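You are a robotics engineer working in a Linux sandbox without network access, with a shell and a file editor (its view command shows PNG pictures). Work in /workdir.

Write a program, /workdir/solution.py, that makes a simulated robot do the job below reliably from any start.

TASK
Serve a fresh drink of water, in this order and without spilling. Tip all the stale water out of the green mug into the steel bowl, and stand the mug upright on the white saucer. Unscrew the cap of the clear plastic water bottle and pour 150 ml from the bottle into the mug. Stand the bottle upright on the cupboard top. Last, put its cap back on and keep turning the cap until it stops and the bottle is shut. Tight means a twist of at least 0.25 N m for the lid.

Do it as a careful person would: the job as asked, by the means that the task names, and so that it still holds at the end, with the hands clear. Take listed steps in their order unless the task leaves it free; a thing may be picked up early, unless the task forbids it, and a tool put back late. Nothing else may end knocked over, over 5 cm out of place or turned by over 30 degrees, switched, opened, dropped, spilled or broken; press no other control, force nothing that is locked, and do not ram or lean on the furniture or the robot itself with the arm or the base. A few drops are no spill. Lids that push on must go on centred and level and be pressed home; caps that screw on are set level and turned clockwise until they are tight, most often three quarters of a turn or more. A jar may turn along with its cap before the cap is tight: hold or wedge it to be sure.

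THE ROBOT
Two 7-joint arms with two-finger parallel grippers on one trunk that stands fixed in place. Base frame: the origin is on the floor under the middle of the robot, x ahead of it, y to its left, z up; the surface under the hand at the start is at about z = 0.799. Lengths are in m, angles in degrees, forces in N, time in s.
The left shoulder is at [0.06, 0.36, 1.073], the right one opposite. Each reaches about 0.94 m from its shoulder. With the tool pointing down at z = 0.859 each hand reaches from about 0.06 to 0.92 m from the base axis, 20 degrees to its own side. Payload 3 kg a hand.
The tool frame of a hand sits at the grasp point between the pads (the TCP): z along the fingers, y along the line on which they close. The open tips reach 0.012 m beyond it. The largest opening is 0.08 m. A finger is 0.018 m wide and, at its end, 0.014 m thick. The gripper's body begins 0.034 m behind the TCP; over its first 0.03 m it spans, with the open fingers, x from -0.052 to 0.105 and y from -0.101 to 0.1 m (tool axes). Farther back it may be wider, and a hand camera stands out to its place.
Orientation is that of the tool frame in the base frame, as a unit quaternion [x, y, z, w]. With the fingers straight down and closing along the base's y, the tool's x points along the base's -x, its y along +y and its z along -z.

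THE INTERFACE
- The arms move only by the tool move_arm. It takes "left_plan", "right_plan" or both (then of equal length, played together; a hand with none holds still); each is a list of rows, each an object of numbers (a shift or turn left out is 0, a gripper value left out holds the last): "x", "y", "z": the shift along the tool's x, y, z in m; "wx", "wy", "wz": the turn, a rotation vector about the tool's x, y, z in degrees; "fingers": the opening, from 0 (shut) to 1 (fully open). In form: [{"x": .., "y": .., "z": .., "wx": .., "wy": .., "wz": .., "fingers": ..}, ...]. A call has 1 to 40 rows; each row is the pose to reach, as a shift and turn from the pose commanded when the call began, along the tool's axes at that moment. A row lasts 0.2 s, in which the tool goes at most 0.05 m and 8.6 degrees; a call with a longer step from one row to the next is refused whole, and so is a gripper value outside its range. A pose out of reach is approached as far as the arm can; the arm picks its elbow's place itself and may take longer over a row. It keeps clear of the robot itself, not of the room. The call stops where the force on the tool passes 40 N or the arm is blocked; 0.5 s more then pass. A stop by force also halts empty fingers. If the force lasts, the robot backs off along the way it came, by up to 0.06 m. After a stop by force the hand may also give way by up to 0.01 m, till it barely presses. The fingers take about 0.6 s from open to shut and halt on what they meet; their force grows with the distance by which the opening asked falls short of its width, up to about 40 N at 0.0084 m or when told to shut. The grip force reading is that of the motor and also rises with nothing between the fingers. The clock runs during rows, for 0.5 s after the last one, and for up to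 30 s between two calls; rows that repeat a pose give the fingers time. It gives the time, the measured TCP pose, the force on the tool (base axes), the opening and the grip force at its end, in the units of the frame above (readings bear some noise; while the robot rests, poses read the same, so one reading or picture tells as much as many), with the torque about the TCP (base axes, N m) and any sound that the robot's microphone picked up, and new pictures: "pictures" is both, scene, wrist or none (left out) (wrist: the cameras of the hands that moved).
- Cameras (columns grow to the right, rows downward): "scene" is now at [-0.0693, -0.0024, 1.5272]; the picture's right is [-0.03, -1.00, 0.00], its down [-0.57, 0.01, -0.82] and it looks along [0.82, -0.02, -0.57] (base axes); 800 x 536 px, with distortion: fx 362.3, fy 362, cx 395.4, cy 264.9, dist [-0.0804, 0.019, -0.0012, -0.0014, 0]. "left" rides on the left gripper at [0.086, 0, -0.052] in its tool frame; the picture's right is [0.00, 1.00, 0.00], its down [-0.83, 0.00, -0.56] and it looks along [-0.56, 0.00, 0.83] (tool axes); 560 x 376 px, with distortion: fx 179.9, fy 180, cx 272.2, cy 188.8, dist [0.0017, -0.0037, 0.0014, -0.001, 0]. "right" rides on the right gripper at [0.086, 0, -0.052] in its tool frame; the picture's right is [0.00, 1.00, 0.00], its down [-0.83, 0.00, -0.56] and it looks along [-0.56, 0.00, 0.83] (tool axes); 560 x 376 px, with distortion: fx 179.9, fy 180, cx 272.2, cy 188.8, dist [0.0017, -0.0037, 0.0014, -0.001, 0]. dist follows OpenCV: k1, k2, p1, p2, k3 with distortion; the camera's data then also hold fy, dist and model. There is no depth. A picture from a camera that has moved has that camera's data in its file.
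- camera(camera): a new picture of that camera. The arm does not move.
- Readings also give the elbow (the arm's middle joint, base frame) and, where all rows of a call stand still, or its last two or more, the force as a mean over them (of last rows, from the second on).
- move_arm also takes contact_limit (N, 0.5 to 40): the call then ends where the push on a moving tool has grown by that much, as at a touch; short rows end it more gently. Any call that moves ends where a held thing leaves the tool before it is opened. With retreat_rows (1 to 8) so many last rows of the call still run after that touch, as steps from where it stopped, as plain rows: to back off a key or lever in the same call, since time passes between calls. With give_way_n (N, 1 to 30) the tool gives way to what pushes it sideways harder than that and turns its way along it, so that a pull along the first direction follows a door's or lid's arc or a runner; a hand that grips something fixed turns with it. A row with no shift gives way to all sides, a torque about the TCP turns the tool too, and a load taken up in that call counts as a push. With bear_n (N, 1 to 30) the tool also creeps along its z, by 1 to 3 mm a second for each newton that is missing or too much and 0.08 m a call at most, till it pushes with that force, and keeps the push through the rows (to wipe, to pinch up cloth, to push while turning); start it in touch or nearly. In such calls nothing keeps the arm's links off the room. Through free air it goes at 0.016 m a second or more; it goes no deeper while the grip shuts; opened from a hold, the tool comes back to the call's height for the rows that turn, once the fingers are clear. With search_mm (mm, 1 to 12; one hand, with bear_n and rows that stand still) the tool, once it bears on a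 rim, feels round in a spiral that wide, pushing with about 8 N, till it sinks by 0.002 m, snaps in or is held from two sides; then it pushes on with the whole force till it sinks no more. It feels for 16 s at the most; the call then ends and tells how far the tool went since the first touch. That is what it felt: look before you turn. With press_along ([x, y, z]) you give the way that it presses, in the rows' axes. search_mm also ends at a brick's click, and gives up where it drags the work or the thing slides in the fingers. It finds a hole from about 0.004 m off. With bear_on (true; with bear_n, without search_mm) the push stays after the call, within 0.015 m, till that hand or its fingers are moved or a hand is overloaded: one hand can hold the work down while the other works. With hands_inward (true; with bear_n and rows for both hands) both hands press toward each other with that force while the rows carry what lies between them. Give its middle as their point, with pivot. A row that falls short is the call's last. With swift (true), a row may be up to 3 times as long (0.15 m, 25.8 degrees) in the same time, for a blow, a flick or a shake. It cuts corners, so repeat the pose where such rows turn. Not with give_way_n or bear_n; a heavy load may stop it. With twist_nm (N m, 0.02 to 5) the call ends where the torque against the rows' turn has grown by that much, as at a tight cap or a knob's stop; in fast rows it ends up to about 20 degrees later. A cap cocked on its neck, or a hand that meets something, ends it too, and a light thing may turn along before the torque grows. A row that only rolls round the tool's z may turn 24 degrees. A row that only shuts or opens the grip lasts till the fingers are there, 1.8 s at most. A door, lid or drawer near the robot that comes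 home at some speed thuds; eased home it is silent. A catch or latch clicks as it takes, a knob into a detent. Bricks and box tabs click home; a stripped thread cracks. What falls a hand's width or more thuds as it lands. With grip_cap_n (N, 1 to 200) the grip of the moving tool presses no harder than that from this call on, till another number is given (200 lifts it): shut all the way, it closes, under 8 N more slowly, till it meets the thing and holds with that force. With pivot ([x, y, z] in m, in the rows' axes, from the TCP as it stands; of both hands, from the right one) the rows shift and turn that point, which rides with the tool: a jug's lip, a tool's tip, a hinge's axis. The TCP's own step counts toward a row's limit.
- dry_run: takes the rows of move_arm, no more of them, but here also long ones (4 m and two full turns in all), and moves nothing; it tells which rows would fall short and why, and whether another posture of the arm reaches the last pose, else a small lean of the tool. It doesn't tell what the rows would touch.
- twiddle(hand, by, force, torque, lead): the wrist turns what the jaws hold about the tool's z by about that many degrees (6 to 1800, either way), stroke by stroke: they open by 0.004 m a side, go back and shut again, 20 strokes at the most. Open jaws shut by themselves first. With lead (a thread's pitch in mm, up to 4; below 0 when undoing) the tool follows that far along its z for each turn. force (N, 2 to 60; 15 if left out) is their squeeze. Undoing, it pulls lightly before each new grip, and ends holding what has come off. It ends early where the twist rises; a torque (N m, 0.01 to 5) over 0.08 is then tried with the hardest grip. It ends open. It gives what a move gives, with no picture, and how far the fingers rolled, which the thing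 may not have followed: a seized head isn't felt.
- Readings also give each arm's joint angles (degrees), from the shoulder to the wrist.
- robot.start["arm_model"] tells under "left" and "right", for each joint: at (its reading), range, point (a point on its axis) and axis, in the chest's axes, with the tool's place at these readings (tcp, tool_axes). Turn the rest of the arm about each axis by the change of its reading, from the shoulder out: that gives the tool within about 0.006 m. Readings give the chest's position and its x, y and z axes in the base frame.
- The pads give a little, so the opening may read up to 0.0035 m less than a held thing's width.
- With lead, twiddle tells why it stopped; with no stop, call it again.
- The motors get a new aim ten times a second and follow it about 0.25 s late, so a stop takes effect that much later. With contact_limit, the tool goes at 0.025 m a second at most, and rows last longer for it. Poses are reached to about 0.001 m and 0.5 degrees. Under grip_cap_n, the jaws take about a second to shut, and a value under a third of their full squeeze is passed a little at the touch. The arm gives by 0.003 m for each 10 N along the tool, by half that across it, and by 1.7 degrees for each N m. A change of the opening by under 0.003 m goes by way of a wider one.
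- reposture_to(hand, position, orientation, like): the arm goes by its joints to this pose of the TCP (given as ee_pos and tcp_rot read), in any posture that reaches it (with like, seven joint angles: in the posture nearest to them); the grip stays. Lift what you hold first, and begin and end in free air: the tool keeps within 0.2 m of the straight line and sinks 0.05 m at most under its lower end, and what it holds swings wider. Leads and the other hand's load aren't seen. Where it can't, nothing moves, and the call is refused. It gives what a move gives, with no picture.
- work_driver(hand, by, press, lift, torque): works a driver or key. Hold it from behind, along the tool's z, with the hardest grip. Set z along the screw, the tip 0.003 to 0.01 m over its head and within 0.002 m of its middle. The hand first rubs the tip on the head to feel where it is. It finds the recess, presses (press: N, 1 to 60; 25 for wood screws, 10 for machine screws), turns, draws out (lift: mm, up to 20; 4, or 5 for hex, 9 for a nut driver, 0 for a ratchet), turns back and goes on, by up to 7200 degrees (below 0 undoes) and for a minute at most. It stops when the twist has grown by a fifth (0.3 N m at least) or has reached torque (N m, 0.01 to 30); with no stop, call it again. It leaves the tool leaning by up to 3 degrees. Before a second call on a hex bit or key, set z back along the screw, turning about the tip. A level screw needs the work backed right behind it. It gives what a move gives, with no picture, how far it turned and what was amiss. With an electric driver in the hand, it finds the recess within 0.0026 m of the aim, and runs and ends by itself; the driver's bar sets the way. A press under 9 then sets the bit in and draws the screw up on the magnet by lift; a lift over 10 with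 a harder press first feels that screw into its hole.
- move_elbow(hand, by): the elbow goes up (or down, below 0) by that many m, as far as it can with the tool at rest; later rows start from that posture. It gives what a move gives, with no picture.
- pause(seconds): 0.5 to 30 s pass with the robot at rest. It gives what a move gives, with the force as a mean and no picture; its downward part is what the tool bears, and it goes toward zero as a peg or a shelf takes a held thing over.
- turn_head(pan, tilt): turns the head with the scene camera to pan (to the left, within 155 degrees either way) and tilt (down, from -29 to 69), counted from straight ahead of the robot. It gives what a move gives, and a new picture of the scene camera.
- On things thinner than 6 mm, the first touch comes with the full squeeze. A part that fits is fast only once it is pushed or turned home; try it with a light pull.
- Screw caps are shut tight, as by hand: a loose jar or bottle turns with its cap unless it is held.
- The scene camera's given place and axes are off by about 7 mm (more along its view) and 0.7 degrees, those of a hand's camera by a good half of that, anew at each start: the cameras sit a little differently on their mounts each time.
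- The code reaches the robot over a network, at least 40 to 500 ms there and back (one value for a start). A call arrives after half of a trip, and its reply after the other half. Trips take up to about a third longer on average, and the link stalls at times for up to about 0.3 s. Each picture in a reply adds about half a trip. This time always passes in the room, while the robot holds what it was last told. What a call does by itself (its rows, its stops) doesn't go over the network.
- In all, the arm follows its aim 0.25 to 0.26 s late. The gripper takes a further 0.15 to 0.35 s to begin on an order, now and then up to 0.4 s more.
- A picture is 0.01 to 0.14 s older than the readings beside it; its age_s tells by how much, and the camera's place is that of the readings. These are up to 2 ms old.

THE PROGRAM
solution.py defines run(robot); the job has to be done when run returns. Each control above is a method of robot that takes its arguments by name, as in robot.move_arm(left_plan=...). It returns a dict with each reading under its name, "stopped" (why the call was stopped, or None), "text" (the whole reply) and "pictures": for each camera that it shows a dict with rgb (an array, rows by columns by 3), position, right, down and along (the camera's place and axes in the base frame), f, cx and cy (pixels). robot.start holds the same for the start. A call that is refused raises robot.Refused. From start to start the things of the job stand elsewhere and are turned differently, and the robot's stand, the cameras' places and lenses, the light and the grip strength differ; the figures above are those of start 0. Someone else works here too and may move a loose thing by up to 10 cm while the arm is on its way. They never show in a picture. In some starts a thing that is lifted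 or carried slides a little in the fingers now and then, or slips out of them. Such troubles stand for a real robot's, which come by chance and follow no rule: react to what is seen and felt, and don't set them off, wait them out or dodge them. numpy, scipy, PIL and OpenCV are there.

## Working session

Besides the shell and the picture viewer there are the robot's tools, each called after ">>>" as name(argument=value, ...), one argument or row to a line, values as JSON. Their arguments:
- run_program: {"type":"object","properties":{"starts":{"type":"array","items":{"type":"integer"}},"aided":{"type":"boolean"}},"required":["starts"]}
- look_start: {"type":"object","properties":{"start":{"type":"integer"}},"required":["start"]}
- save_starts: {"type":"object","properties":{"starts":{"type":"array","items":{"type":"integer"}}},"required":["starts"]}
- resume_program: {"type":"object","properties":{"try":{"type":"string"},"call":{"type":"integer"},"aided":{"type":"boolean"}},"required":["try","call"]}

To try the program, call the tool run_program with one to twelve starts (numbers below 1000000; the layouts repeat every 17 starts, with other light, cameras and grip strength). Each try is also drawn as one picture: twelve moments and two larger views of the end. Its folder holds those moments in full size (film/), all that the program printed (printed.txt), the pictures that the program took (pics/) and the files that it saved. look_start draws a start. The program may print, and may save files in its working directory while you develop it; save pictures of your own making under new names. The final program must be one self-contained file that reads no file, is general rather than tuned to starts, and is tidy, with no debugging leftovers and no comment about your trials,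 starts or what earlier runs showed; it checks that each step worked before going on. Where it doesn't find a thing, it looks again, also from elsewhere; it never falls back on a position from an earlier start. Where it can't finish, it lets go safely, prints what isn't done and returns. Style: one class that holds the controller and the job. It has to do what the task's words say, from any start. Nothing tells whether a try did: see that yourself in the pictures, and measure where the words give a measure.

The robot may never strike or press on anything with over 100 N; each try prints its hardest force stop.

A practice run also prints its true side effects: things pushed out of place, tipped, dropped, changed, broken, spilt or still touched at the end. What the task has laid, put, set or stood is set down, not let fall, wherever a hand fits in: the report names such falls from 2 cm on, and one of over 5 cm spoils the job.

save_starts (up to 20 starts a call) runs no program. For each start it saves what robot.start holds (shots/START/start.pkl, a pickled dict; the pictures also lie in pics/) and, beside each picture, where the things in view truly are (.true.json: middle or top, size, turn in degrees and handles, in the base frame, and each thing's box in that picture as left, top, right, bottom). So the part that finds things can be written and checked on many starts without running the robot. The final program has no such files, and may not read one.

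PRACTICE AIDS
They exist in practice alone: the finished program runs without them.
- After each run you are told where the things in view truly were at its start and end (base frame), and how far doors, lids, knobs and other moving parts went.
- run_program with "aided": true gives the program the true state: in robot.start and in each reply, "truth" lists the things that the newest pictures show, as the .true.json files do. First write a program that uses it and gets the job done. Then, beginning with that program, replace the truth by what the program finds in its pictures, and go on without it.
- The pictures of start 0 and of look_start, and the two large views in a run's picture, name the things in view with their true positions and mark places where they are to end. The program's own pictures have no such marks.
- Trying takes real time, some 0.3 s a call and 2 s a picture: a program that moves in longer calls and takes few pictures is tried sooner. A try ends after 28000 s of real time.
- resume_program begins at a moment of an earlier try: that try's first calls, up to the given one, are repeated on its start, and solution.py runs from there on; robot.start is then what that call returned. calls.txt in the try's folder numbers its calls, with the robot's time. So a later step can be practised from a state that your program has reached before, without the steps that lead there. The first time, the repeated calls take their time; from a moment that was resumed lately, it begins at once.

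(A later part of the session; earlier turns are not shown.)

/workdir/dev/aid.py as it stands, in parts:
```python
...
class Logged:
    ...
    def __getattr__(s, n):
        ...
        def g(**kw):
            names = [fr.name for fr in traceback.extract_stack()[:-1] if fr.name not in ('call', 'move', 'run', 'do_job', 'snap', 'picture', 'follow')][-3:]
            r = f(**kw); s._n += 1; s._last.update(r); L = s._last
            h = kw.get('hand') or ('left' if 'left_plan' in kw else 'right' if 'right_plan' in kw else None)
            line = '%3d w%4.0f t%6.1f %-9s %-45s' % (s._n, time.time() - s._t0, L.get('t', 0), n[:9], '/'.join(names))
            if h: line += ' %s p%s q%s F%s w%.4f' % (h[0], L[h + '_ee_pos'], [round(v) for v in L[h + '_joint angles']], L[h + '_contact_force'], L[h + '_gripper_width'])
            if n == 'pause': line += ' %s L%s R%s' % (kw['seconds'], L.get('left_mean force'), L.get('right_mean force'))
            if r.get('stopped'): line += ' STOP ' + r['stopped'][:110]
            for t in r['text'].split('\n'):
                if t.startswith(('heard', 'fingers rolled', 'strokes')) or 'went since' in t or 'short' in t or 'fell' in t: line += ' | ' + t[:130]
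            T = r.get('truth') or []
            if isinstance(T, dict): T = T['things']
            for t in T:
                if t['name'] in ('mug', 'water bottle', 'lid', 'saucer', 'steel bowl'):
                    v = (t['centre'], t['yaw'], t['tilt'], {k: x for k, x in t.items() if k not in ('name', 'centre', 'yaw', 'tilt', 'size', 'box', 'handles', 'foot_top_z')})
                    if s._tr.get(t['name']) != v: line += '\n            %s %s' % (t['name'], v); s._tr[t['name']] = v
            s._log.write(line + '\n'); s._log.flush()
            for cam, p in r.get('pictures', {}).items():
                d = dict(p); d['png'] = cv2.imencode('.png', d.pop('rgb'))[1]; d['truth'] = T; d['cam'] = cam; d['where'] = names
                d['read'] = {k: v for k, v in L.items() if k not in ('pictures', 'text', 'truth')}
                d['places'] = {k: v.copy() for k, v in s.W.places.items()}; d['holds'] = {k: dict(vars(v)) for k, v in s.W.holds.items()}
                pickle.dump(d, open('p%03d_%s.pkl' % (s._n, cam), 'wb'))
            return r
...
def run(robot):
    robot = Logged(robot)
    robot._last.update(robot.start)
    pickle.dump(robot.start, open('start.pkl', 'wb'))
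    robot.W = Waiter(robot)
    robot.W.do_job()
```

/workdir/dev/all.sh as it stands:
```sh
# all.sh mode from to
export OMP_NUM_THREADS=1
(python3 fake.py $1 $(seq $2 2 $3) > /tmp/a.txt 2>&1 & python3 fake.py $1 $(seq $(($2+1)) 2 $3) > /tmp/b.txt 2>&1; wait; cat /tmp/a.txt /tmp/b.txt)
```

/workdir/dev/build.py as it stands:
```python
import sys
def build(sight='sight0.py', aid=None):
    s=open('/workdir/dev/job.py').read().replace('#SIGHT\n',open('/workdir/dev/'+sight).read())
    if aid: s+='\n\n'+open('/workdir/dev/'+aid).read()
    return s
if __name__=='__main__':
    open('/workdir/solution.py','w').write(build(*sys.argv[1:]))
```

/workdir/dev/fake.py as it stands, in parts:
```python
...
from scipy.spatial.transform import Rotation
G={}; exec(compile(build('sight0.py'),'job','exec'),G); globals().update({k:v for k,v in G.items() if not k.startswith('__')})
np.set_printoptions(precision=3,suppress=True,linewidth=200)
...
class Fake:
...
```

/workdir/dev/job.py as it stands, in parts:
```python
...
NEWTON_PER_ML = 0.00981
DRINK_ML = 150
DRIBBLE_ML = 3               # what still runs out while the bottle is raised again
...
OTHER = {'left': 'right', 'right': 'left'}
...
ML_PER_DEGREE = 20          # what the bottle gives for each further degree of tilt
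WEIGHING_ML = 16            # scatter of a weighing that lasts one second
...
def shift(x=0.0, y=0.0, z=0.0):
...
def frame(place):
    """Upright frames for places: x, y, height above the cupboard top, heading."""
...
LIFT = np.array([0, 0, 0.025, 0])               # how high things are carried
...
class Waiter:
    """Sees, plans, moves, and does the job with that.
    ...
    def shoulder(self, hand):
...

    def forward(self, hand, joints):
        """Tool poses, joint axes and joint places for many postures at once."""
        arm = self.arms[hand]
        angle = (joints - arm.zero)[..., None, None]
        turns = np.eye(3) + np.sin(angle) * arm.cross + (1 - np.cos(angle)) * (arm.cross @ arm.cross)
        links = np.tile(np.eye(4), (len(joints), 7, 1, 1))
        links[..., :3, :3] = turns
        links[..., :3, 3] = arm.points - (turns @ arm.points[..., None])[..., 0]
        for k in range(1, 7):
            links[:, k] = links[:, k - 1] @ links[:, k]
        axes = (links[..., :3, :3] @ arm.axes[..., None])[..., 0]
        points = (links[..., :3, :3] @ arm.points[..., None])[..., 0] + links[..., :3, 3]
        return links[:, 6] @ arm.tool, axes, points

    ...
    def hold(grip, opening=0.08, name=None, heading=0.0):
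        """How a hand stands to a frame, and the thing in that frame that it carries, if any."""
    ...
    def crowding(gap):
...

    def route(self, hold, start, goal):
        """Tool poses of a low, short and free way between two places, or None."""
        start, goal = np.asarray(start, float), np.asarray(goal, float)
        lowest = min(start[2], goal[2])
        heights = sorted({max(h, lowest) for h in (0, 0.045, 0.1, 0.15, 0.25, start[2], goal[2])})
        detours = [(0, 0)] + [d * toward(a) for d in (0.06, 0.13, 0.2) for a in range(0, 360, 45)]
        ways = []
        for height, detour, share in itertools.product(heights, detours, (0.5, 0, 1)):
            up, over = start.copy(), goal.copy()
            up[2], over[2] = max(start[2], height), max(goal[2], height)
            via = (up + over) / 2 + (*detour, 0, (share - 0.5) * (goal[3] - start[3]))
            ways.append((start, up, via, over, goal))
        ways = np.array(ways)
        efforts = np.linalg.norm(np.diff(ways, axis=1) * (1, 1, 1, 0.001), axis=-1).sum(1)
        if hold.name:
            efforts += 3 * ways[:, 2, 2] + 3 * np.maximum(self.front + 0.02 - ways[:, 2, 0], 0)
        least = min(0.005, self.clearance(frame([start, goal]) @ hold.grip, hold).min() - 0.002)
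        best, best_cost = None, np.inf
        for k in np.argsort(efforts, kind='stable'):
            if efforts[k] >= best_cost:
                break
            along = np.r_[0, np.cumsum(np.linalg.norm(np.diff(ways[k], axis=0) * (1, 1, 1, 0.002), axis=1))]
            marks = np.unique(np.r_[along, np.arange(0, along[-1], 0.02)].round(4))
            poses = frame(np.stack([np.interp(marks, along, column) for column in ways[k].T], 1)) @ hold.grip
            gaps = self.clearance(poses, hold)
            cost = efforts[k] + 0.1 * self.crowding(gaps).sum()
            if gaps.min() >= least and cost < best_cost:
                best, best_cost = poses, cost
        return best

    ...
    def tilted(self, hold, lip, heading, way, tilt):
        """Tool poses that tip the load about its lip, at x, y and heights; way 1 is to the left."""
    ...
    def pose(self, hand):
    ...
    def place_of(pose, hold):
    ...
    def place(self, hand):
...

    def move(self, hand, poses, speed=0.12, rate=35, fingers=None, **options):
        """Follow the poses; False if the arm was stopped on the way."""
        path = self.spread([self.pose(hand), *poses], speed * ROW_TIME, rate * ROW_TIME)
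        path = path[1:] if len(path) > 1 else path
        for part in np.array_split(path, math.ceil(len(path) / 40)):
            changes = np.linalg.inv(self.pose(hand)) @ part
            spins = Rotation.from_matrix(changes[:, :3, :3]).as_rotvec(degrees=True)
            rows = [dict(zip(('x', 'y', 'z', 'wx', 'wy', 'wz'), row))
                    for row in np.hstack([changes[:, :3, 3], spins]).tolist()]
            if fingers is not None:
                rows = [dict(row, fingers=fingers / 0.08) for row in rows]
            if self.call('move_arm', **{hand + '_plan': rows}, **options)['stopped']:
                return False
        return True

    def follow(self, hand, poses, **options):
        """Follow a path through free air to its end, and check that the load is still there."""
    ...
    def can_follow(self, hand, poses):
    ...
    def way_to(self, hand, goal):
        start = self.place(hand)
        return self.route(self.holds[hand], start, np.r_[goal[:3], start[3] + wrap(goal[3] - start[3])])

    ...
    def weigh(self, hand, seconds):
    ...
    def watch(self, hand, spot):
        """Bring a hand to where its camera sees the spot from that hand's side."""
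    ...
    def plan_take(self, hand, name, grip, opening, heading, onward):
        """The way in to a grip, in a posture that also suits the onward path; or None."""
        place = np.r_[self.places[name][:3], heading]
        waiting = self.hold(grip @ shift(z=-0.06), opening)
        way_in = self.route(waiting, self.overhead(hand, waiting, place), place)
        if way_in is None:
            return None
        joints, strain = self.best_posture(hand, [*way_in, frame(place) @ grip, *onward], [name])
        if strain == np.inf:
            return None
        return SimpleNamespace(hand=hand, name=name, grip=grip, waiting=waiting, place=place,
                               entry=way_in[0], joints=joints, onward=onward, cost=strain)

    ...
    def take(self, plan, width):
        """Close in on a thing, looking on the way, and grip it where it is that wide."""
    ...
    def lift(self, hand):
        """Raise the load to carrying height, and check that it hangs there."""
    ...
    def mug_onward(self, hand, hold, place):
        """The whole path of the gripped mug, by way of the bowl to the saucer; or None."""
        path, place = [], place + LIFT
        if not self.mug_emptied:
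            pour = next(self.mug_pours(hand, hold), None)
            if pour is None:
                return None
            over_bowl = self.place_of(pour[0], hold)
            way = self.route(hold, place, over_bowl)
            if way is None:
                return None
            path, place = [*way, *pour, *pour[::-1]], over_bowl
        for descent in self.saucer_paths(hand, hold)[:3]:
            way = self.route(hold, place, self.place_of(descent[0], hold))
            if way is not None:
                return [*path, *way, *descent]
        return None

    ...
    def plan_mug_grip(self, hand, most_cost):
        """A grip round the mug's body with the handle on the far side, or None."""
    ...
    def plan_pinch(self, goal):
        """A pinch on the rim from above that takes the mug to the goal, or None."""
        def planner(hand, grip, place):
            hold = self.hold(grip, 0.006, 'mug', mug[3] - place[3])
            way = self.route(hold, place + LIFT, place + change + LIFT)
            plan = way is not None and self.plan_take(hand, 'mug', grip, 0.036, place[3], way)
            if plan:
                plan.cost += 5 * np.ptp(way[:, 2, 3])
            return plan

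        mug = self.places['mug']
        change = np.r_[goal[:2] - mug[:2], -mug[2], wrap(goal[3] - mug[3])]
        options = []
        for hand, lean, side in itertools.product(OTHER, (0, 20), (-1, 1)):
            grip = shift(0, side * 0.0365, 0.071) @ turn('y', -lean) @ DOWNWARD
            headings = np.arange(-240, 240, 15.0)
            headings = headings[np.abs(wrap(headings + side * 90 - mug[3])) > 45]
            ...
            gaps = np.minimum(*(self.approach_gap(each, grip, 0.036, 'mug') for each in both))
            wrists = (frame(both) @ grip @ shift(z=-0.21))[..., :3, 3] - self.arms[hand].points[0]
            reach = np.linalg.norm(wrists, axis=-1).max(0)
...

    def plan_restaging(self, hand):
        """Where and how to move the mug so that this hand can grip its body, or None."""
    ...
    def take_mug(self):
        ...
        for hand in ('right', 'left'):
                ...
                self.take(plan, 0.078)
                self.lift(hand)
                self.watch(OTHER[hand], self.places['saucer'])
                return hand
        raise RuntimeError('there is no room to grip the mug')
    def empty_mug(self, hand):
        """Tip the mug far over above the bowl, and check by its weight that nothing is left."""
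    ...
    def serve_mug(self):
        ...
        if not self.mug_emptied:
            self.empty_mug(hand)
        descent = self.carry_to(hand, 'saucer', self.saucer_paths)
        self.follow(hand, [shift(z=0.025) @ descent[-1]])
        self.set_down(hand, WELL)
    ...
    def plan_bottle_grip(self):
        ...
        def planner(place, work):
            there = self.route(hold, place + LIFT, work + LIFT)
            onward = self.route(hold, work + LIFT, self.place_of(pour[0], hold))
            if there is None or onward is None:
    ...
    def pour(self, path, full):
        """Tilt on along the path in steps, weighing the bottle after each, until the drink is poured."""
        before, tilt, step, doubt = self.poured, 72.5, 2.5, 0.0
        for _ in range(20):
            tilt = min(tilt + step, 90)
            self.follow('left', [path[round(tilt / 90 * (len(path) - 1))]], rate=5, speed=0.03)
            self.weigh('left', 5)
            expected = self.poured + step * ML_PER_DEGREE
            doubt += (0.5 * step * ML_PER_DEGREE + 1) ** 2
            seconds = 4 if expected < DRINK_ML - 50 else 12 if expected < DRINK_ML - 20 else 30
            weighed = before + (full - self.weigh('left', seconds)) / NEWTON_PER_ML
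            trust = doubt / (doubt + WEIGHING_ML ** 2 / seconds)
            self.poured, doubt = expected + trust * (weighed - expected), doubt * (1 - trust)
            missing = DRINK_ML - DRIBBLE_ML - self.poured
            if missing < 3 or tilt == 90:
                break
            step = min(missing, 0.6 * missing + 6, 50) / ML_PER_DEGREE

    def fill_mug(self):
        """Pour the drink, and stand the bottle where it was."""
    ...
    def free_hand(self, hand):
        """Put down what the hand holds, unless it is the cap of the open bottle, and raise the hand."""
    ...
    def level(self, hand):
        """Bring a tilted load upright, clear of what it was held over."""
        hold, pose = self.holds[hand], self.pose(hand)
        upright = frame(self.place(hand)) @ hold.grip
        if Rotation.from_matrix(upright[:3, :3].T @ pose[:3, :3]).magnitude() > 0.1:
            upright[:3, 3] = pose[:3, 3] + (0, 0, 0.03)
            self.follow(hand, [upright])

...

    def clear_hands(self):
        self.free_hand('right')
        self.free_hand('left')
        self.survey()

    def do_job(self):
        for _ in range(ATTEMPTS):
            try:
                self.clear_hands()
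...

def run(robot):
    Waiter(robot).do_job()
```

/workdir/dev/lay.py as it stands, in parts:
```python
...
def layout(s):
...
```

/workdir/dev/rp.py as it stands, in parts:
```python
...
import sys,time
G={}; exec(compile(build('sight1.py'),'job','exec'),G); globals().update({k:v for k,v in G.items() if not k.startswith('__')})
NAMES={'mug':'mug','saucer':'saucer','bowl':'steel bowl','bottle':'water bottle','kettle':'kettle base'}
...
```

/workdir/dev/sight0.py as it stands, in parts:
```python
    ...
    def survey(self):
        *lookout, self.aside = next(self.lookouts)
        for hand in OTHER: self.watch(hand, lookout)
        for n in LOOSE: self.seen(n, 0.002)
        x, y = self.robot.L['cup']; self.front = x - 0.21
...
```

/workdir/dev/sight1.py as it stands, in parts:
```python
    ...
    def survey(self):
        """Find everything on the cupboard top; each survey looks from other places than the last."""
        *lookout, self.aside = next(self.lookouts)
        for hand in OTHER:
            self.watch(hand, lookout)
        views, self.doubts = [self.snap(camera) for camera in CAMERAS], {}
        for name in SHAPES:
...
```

```bash
cd /workdir/dev; export OMP_NUM_THREADS=1; (timeout 200 python3 fake.py v 6 > /tmp/a.txt 2>&1 & timeout 200 python3 fake.py v 7 > /tmp/b.txt 2>&1; wait); head -30 /tmp/a.txt | cut -c1-220; tail -1 /tmp/a.txt | cut -c1-600; head -20 /tmp/b.txt | cut -c1-220; python3 -c "
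from lay import layout
for k in range(17):
    L=layout(k); print(k,{n:(v if n=='yaw' else tuple(round(float(a),3) for a in v)) for n,v in L.items()})"
```

```text
{'mug': (array([0.611, 0.243]), 95), 'bottle': (array([0.619, 0.402]), 0), 'saucer': (array([0.656, 0.031]), 0), 'bowl': (array([0.864, 0.054]), 0)} [0.791, -0.1]
   repo left [0.68 0.33 1.2 ] [  4.  11.  -2.  85.   0.  84. -77.] gap 0.116 zmin 1.184
   repo right [ 0.68 -0.21  1.2 ] [ 14.  15.  -0.  80.   0.  85. -66.] gap 0.127 zmin 1.200
   repo right [0.507 0.152 1.2  ] [  57.    2.   -7.  115. -145.   28.  -31.] gap 0.066 zmin 1.199
   grip right 0.078 [0.605 0.239 0.87 ] [  54.   51.   -4.   88. -157.   48.  -12.]
   repo left [0.659 0.302 1.2  ] [  6.   7.  -1.  90.   0.  82. -75.] gap 0.148 zmin 1.200
   down mug [0.658 0.032 0.806] 64 [  53.   41.  -12.  110. -133.   60.  -16.]
   repo right [ 0.639 -0.052  1.2  ] [ 39.  19. -15.  74.   5.  87. -55.] gap 0.085 zmin 1.193
   repo left [0.606 0.431 1.2  ] [-13. -20.  -2. 141. 127.  45.  42.] gap 0.123 zmin 1.195
   grip left 0.06 [0.618 0.402 0.87 ] [-13.  27.  -2. 142. 144.  81.   8.]
   down bottle [0.621 0.16  0.8  ] -20 [  0.  30.   9. 136. 148.  75.   4.]
   grip left 0.06 [0.62  0.161 0.87 ] [  0.  30.   9. 136. 148.  75.   4.]
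   repo right [0.559 0.102 1.2  ] [28. 26. 22. 65. -9. 90.  2.] gap 0.095 zmin 1.191
   grip right 0.0305 [0.621 0.16  1.016] [ 32.  47.  19.  58. -14.  77.   4.]
Trouble: the right arm fell short
Trouble: the right arm fell short
Trouble: the right arm fell short
Trouble: the right arm fell short
Trouble: the right arm fell short
Trouble: the right arm fell short
Trouble: the right arm fell short
Trouble: the right arm fell short
Trouble: the right arm fell short
Trouble: the right arm fell short
Trouble: the right arm fell short
Not done: the drink is not poured; the bottle is not shut
6 FAIL cpu 7 sim 169 ml 0 margin 0 [0.1, 0.02] 27 ['short right t130 [0.627 0.167 1.093] [  42.   64.   13.   13.  -12.  102. -206.]', ' the right arm fell short', 'short right t132 [0.617 0.168 1.114] [  43.   54.    0.
6 FAIL cpu 7 sim 169 ml 0 margin 0 [0.1, 0.02] 27 ['short right t130 [0.627 0.167 1.093] [  42.   64.   13.   13.  -12.  102. -206.]', ' the right arm fell short', 'short right t132 [0.617 0.168 1.114] [  43.   54.    0.   28.   -1.   97. -207.]', 'short right t133 [0.616 0.166 1.113] [  43.   56.   -0.   25.    0.   99. -207.]', 'short right t134 [0.615 0.165 1.118] [  44.   54.   -0.   29.    0.   98. -207.]']
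0 {'cup': (0.791, -0.1), 'mug': (0.653, 0.059), 'yaw': -147.0, 'bowl': (0.895, 0.079), 'saucer': (0.691, -0.108), 'bottle': (0.645, 0.173), 'kettle': (0.831, 0.348), 'box': (0.711, -0.27)}
1 {'cup': (0.791, -0.15), 'mug': (0.633, 0.021), 'yaw': -112.0, 'bowl': (0.915, -0.042), 'saucer': (0.691, -0.158), 'bottle': (0.626, 0.26), 'kettle': (0.832, 0.295), 'box': (0.711, -0.32)}
2 {'cup': (0.791, -0.15), 'mug': (0.774, 0.088), 'yaw': -103.0, 'bowl': (0.937, 0.034), 'saucer': (0.668, -0.136), 'bottle': (0.674, 0.252), 'kettle': (0.831, 0.298), 'box': (0.711, -0.32)}
3 {'cup': (0.791, -0.15), 'mug': (0.641, 0.156), 'yaw': -50.0, 'bowl': (0.903, 0.006), 'saucer': (0.691, -0.158), 'bottle': (0.668, 0.357), 'kettle': (0.832, 0.295), 'box': (0.711, -0.32)}
4 {'cup': (0.791, -0.15), 'mug': (0.71, -0.022), 'yaw': 166.0, 'bowl': (0.876, -0.078), 'saucer': (0.691, -0.158), 'bottle': (0.659, 0.187), 'kettle': (0.832, 0.295), 'box': (0.711, -0.32)}
5 {'cup': (0.791, -0.15), 'mug': (0.721, -0.0), 'yaw': 180.0, 'bowl': (0.934, 0.052), 'saucer': (0.691, -0.158), 'bottle': (0.657, 0.119), 'kettle': (0.831, 0.298), 'box': (0.711, -0.32)}
6 {'cup': (0.791, -0.1), 'mug': (0.611, 0.243), 'yaw': 95.0, 'bowl': (0.864, 0.054), 'saucer': (0.656, 0.031), 'bottle': (0.619, 0.402), 'kettle': (0.832, 0.345), 'box': (0.711, -0.27)}
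7 {'cup': (0.791, -0.15), 'mug': (0.662, 0.2), 'yaw': 171.0, 'bowl': (0.911, -0.002), 'saucer': (0.657, -0.133), 'bottle': (0.615, 0.096), 'kettle': (0.832, 0.295), 'box': (0.711, -0.32)}
8 {'cup': (0.791, -0.15), 'mug': (0.681, 0.001), 'yaw': 144.0, 'bowl': (0.917, -0.027), 'saucer': (0.691, -0.158), 'bottle': (0.625, 0.348), 'kettle': (0.831, 0.298), 'box': (0.711, -0.32)}
9 {'cup': (0.841, -0.15), 'mug': (0.87, -0.115), 'yaw': 4.0, 'bowl': (0.868, 0.042), 'saucer': (0.741, -0.158), 'bottle': (0.667, 0.197), 'kettle': (0.882, 0.295), 'box': (0.761, -0.32)}
10 {'cup': (0.791, -0.15), 'mug': (0.649, 0.066), 'yaw': -140.0, 'bowl': (0.875, 0.016), 'saucer': (0.647, -0.126), 'bottle': (0.661, 0.301), 'kettle': (0.832, 0.295), 'box': (0.711, -0.32)}
11 {'cup': (0.791, -0.1), 'mug': (0.609, 0.041), 'yaw': 14.0, 'bowl': (0.879, 0.02), 'saucer': (0.691, -0.108), 'bottle': (0.641, 0.29), 'kettle': (0.832, 0.344), 'box': (0.711, -0.27)}
12 {'cup': (0.841, -0.2), 'mug': (0.67, -0.04), 'yaw': 76.0, 'bowl': (0.955, -0.116), 'saucer': (0.769, -0.185), 'bottle': (0.722, 0.326), 'kettle': (0.882, 0.244), 'box': (0.761, -0.37)}
13 {'cup': (0.791, -0.2), 'mug': (0.679, -0.006), 'yaw': 47.0, 'bowl': (0.91, -0.056), 'saucer': (0.667, -0.206), 'bottle': (0.607, 0.159), 'kettle': (0.832, 0.244), 'box': (0.711, -0.37)}
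14 {'cup': (0.841, -0.15), 'mug': (0.752, 0.059), 'yaw': -151.0, 'bowl': (0.929, -0.056), 'saucer': (0.689, -0.111), 'bottle': (0.667, 0.359), 'kettle': (0.882, 0.294), 'box': (0.761, -0.32)}
15 {'cup': (0.791, -0.15), 'mug': (0.729, 0.019), 'yaw': 150.0, 'bowl': (0.91, -0.004), 'saucer': (0.691, -0.158), 'bottle': (0.603, 0.137), 'kettle': (0.831, 0.298), 'box': (0.711, -0.32)}
16 {'cup': (0.791, -0.15), 'mug': (0.641, 0.041), 'yaw': -88.0, 'bowl': (0.926, 0.008), 'saucer': (0.716, -0.136), 'bottle': (0.622, 0.137), 'kettle': (0.832, 0.295), 'box': (0.711, -0.32)}
```

```bash
cd /workdir/dev; export OMP_NUM_THREADS=1; cat > d7.py <<'E'
import sys,time
from fake import *
f=Fake(7,'v',True); W=Waiter(f); f.W=W
W.clear_hands()
t=time.time(); print(W.plan_mug_grip('right',1.2), time.time()-t)
t=time.time(); p=W.plan_restaging('right'); print(p and (p.hand,p.place,p.cost,np.degrees(p.joints).round(), W.place_of(p.onward[-1],p)), time.time()-t)
print(np.array([W.place_of(x,p) for x in p.onward[::3]]))
W.take(p,0.006); W.lift(p.hand)
goal=W.place_of(p.onward[-1],p)
way=W.way_to(p.hand,goal); print(np.array([W.place(p.hand)]+[W.place_of(x,W.holds[p.hand]) for x in way[::3]]))
print(W.can_follow(p.hand,way), W.can_follow(p.hand,p.onward))
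E
timeout 500 python3 -u d7.py
```

```text
   repo left [0.68 0.33 1.2 ] [  4.  11.  -2.  85.   0.  84. -77.] gap 0.127 zmin 1.200
   repo right [ 0.68 -0.21  1.2 ] [  8.  15.   7.  80.  -2.  85. -65.] gap 0.127 zmin 1.200
None 0.0030689239501953125
('left', array([0.662, 0.201, 0.   , 0.   ]), np.float64(0.40789697641375916), array([12., 10., -1., 87.,  0., 83., 11.]), array([   0.633,    0.28 ,    0.025, -120.452])) 16.372559785842896
[[   0.662    0.201    0.025    0.   ]
 [   0.64     0.227    0.025  -24.55 ]
 [   0.618    0.254    0.025  -49.099]
 [   0.597    0.281    0.025  -73.649]
 [   0.575    0.308    0.025  -98.198]
 [   0.555    0.332    0.025 -120.452]
 [   0.593    0.307    0.025 -120.452]
 [   0.633    0.28     0.025 -120.452]]
   repo left [0.662 0.237 1.2  ] [12. 10. -1. 87.  0. 83. 11.] gap 0.149 zmin 1.200
   grip left 0.006 [0.661 0.237 0.871] [ 12.  27.  -1. 113.   0.  40.  11.]
[[   0.661    0.2      0.025    0.   ]
 [   0.661    0.2      0.025    0.   ]
 [   0.64     0.227    0.025  -24.552]
 [   0.618    0.254    0.025  -49.104]
 [   0.596    0.281    0.025  -73.656]
 [   0.575    0.308    0.025  -98.208]
 [   0.555    0.332    0.025 -120.452]
 [   0.593    0.307    0.025 -120.452]
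 [   0.633    0.28     0.025 -120.452]]
True True
```

```bash
cd /workdir/dev; export OMP_NUM_THREADS=1; timeout 120 python3 -u fake.py v 7 | cut -c1-200
```

```text
{'mug': (array([0.662, 0.2  ]), 171), 'bottle': (array([0.615, 0.096]), 0), 'saucer': (array([ 0.657, -0.133]), 0), 'bowl': (array([ 0.911, -0.002]), 0)} [0.791, -0.15]
   repo left [0.68 0.33 1.2 ] [  4.  11.  -2.  85.   0.  84. -77.] gap 0.127 zmin 1.200
   repo right [ 0.68 -0.21  1.2 ] [  8.  15.   7.  80.  -2.  85. -65.] gap 0.127 zmin 1.200
   repo left [0.662 0.237 1.2  ] [12. 10. -1. 87.  0. 83. 11.] gap 0.149 zmin 1.200
   grip left 0.006 [0.661 0.237 0.871] [ 12.  27.  -1. 113.   0.  40.  11.]
   down mug [0.632 0.28  0.8  ] 51 [  -6.   27.   16.  113.  -11.   41. -104.]
   repo left [0.631 0.549 1.2  ] [-32.   8.  15.  90.  -2.  82. -97.] gap 0.150 zmin 1.200
   repo right [0.492 0.165 1.2  ] [  22.    4.   35.  117. -120.   46.  -51.] gap 0.044 zmin 1.192
   grip right 0.078 [0.626 0.277 0.87 ] [  35.   64.   26.   74. -148.   59.  -43.]
   repo left [0.655 0.137 1.2  ] [  8.  15.  14.  81.  -4.  85. -57.] gap 0.146 zmin 1.200
Trouble: the mug cannot be brought where it is needed
   down mug [0.632 0.28  0.8  ] 51 [  35.   64.   26.   74. -148.   59.  -43.]
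   repo left [0.72 0.46 1.2 ] [-19.  22.  14.  70.  -5.  88. -86.] gap 0.146 zmin 1.200
   repo right [ 0.72 -0.34  1.2 ] [-25.  23.  36.  72. -13.  89. -71.] gap 0.045 zmin 1.195
   repo right [0.496 0.161 1.2  ] [  23.    3.   32.  117. -125.   41.  -47.] gap 0.052 zmin 1.196
   grip right 0.078 [0.626 0.278 0.87 ] [  35.   63.   25.   75. -151.   56.  -41.]
   repo left [0.657 0.267 1.2  ] [-19.   9.  30.  90.  -5.  83. -68.] gap 0.152 zmin 1.200
Trouble: the mug cannot be brought where it is needed
   down mug [0.632 0.28  0.8  ] 51 [  35.   63.   25.   75. -151.   56.  -41.]
   repo left [0.72  0.195 1.2  ] [ -5.  27.  28.  65. -13.  91. -60.] gap 0.150 zmin 1.200
   repo right [ 0.727 -0.23   1.2  ] [-12.  28.  34.  65. -15.  91. -62.] gap 0.051 zmin 1.198
```

```bash
cd /workdir/dev; python3 - <<'E'
import re,glob,numpy as np
A={}
for d in sorted(glob.glob('/workdir/runs/009_*')):
    rows={}
    for l in open(d+'/log.txt'):
        m=re.search(r'pause +(\S+) +(\d+) L(\[.*?\]) R(\[.*?\])',l)
        if m and 'fill' in m.group(1): rows.setdefault(int(m.group(2)),[]).append(eval(m.group(3))[:2]+eval(m.group(4)))
    print(d[-7:],np.mean(rows[30],0).round(3),np.std(rows[30],0,ddof=1).round(3))
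    for T,r in rows.items(): A.setdefault(T,[]).extend(r)
for T,r in A.items(): print(T,len(r),np.mean(r,0).round(3),np.std(r,0).round(3),(np.std(r,0).mean()*T**.5).round(3))
E
```

```text
start34 [ 0.005  0.01   0.013  0.008 -0.062] [0.012 0.019 0.025 0.038 0.023]
start35 [ 0.007 -0.013  0.    -0.027 -0.067] [0.025 0.042 0.017 0.012 0.031]
start36 [ 0.008 -0.004 -0.01  -0.002 -0.088] [0.041 0.019 0.023 0.029 0.028]
start37 [-0.025 -0.002  0.015 -0.005 -0.068] [0.037 0.042 0.006 0.045 0.035]
start38 [ 0.014 -0.016  0.018  0.004 -0.084] [0.018 0.013 0.036 0.021 0.026]
start39 [ 0.002  0.028  0.025  0.005 -0.062] [0.01  0.029 0.058 0.031 0.019]
1 6 [ 0.158 -0.025  0.047  0.003 -0.082] [0.207 0.104 0.119 0.073 0.121] 0.125
30 27 [ 0.003  0.001  0.01  -0.001 -0.072] [0.026 0.028 0.03  0.03  0.026] 0.154
5 40 [ 0.007 -0.011  0.022  0.003 -0.041] [0.06  0.059 0.063 0.061 0.064] 0.137
4 22 [ 0.02  -0.006  0.005  0.008 -0.066] [0.092 0.09  0.07  0.072 0.074] 0.159
12 3 [ 0.02  -0.017 -0.     0.013 -0.02 ] [0.051 0.037 0.022 0.005 0.014] 0.089
```

```bash
cd /workdir/dev; export OMP_NUM_THREADS=1; python3 - <<'E'
import re
s=open('job.py').read()
def rep(a,b,n=1):
    global s
    assert s.count(a)==n,(a,s.count(a))
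    s=s.replace(a,b)
rep('def route(self, hold, start, goal):','def route(self, hand, hold, start, goal):')
rep('''            cost = efforts[k] + 0.1 * self.crowding(gaps).sum()
''','''            stretch = np.maximum(np.linalg.norm(self.wrist(hand, poses), axis=1) - 0.74, 0)
            cost = efforts[k] + (0.1 * self.crowding(gaps) + 3 * stretch).sum()
''')
rep('''    def forward(self, hand, joints):''','''    def wrist(self, hand, poses):
        """About where the wrist is at these tool poses, counted from the shoulder."""
        return (poses @ shift(z=-0.21))[..., :3, 3] - self.arms[hand].points[0]

    def forward(self, hand, joints):''')
rep("wrists = (frame(both) @ grip @ shift(z=-0.21))[..., :3, 3] - self.arms[hand].points[0]","wrists = self.wrist(hand, frame(both) @ grip)")
rep("self.route(self.holds[hand], start,","self.route(hand, self.holds[hand], start,")
rep("self.route(waiting,","self.route(hand, waiting,")
rep("self.route(hold, place, over_bowl)","self.route(hand, hold, place, over_bowl)")
rep("self.route(hold, place, self.place_of(descent","self.route(hand, hold, place, self.place_of(descent")
rep("self.route(hold, place + LIFT, place + change","self.route(hand, hold, place + LIFT, place + change")
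rep("self.route(hold, place + LIFT, work","self.route('left', hold, place + LIFT, work")
rep("self.route(hold, work + LIFT,","self.route('left', hold, work + LIFT,")
rep('''                self.lift(hand)
                self.watch(OTHER[hand], self.places['saucer'])
''','''                self.lift(hand)
''')
rep('''            self.empty_mug(hand)
        descent''','''            self.empty_mug(hand)
            self.watch(OTHER[hand], self.places['saucer'])
        descent''')
rep('''    def clear_hands(self):
        self.free_hand('right')
        self.free_hand('left')
        self.survey()
''','''    def clear_hands(self):
        """Free both hands and survey the cupboard top with them, each time from other places."""
        *lookout, self.aside = next(self.lookouts)
        for hand in ('right', 'left'):
            self.free_hand(hand)
            self.watch(hand, lookout)
        self.survey()
''')
rep('''    def move(self, hand, poses, speed''','''    def lean(self, hand):
        """By how many degrees the load is tilted."""
        return math.degrees(math.acos(min((self.pose(hand) @ np.linalg.inv(self.holds[hand].grip))[2, 2], 1)))

    def move(self, hand, poses, speed''')
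a=s.index("        before, tilt, step, doubt = self.poured, 72.5"); b=s.index("    def fill_mug(self):")
s=s[:a]+'''        before, tilt, step, doubt = self.poured, 72.5, 2.5, 0.0
        for _ in range(20):
            self.follow('left', [path[round(min((tilt + step) / 90, 1) * (len(path) - 1))]], rate=5, speed=0.03)
            self.weigh('left', 5)
            gain, tilt = max(self.lean('left') - tilt, 0) * ML_PER_DEGREE, max(self.lean('left'), tilt)
            expected, doubt = self.poured + gain, doubt + (0.4 * gain + 1) ** 2
            seconds = 4 if expected < DRINK_ML - 50 else 12 if expected < DRINK_ML - 20 else 30
            weighed = before + (full - self.weigh('left', seconds)) / NEWTON_PER_ML
            trust = doubt / (doubt + WEIGHING_ML ** 2 / seconds)
            self.poured, doubt = expected + trust * (weighed - expected), doubt * (1 - trust)
            missing = DRINK_ML - DRIBBLE_ML - self.poured
            if missing < 3 or tilt > 89:
                break
            step = min(missing, 0.6 * missing + 6, 50) / ML_PER_DEGREE

'''+s[b:]
rep('''        hold, pose = self.holds[hand], self.pose(hand)
        upright = frame(self.place(hand)) @ hold.grip
        if Rotation.from_matrix(upright[:3, :3].T @ pose[:3, :3]).magnitude() > 0.1:
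            upright[:3, 3] = pose[:3, 3] + (0, 0, 0.03)
''','''        if self.lean(hand) > 5:
            upright = frame(self.place(hand)) @ self.holds[hand].grip
            upright[:3, 3] = self.pose(hand)[:3, 3] + (0, 0, 0.03)
''')
open('job.py','w').write(s)
s=open('sight1.py').read()
rep('''        """Find everything on the cupboard top; each survey looks from other places than the last."""
        *lookout, self.aside = next(self.lookouts)
        for hand in OTHER:
            self.watch(hand, lookout)
''','''        """Find everything on the cupboard top."""
''')
open('sight1.py','w').write(s)
s=open('sight0.py').read()
rep('''        *lookout, self.aside = next(self.lookouts)
        for hand in OTHER: self.watch(hand, lookout)
''','')
open('sight0.py','w').write(s)
s=open('aid.py').read()
rep("""L.get('right_mean force'))""","""L.get('right_mean force')) + ' lean %.2f est %.1f' % (s.W.lean('left'), s.W.poured)""")
rep('''    robot.W = Waiter(robot)
''','''    robot.W = Checked(robot)
''')
rep('''def run(robot):''','''class Checked(Waiter):
    def stand_bottle(self, place):
        if self.poured: self.weigh('left', 30); self.weigh('left', 30); self.weigh('left', 30)
        super().stand_bottle(place)


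def run(robot):''')
open('aid.py','w').write(s)
E
timeout 550 bash all.sh q 0 16 | cut -c1-330
```

```text
0 ok cpu 14 sim 428 ml 143 margin 8 [0.1, 0.05] 0 []
2 ok cpu 13 sim 431 ml 143 margin 10 [0.1, 0.05] 0 []
4 ok cpu 8 sim 409 ml 144 margin 8 [0.1, 0.05] 0 []
6 ok cpu 8 sim 398 ml 147 margin 7 [0.1, 0.05] 0 []
8 ok cpu 11 sim 460 ml 146 margin 8 [0.1, 0.05] 0 []
10 ok cpu 9 sim 441 ml 142 margin 11 [0.1, 0.05] 0 []
12 ok cpu 16 sim 471 ml 147 margin 6 [0.1, 0.05] 0 []
14 ok cpu 11 sim 479 ml 150 margin 7 [0.1, 0.05] 0 []
16 ok cpu 10 sim 435 ml 148 margin 6 [0.1, 0.05] 0 []
1 ok cpu 7 sim 439 ml 149 margin 12 [0.1, 0.05] 0 []
3 ok cpu 10 sim 435 ml 151 margin 12 [0.1, 0.05] 0 []
5 ok cpu 10 sim 429 ml 146 margin 3 [0.1, 0.05] 0 []
7 ok cpu 31 sim 445 ml 147 margin 8 [0.25, 0.05] 0 []
9 ok cpu 7 sim 430 ml 144 margin 6 [0.1, 0.05] 0 []
11 ok cpu 5 sim 406 ml 144 margin 8 [0.1, 0.05] 0 []
13 ok cpu 8 sim 387 ml 154 margin 5 [0.1, 0.05] 0 []
15 ok cpu 16 sim 482 ml 148 margin 2 [0.1, 0.05] 1 [' the mug still cannot be gripped from the side']
```

```bash
cd /workdir/dev; export OMP_NUM_THREADS=1; python3 build.py sight1.py aid.py; mkdir -p /tmp/snap; cp job.py sight0.py /tmp/snap/; (nohup sh -c 'python3 fake.py r $(seq 17 66) > /tmp/r1.txt 2>&1' >/dev/null 2>&1 &) ; (nohup sh -c 'python3 fake.py ms $(seq 0 50) > /tmp/m1.txt 2>&1' >/dev/null 2>&1 &); sleep 2
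```

```text
(no output)
```

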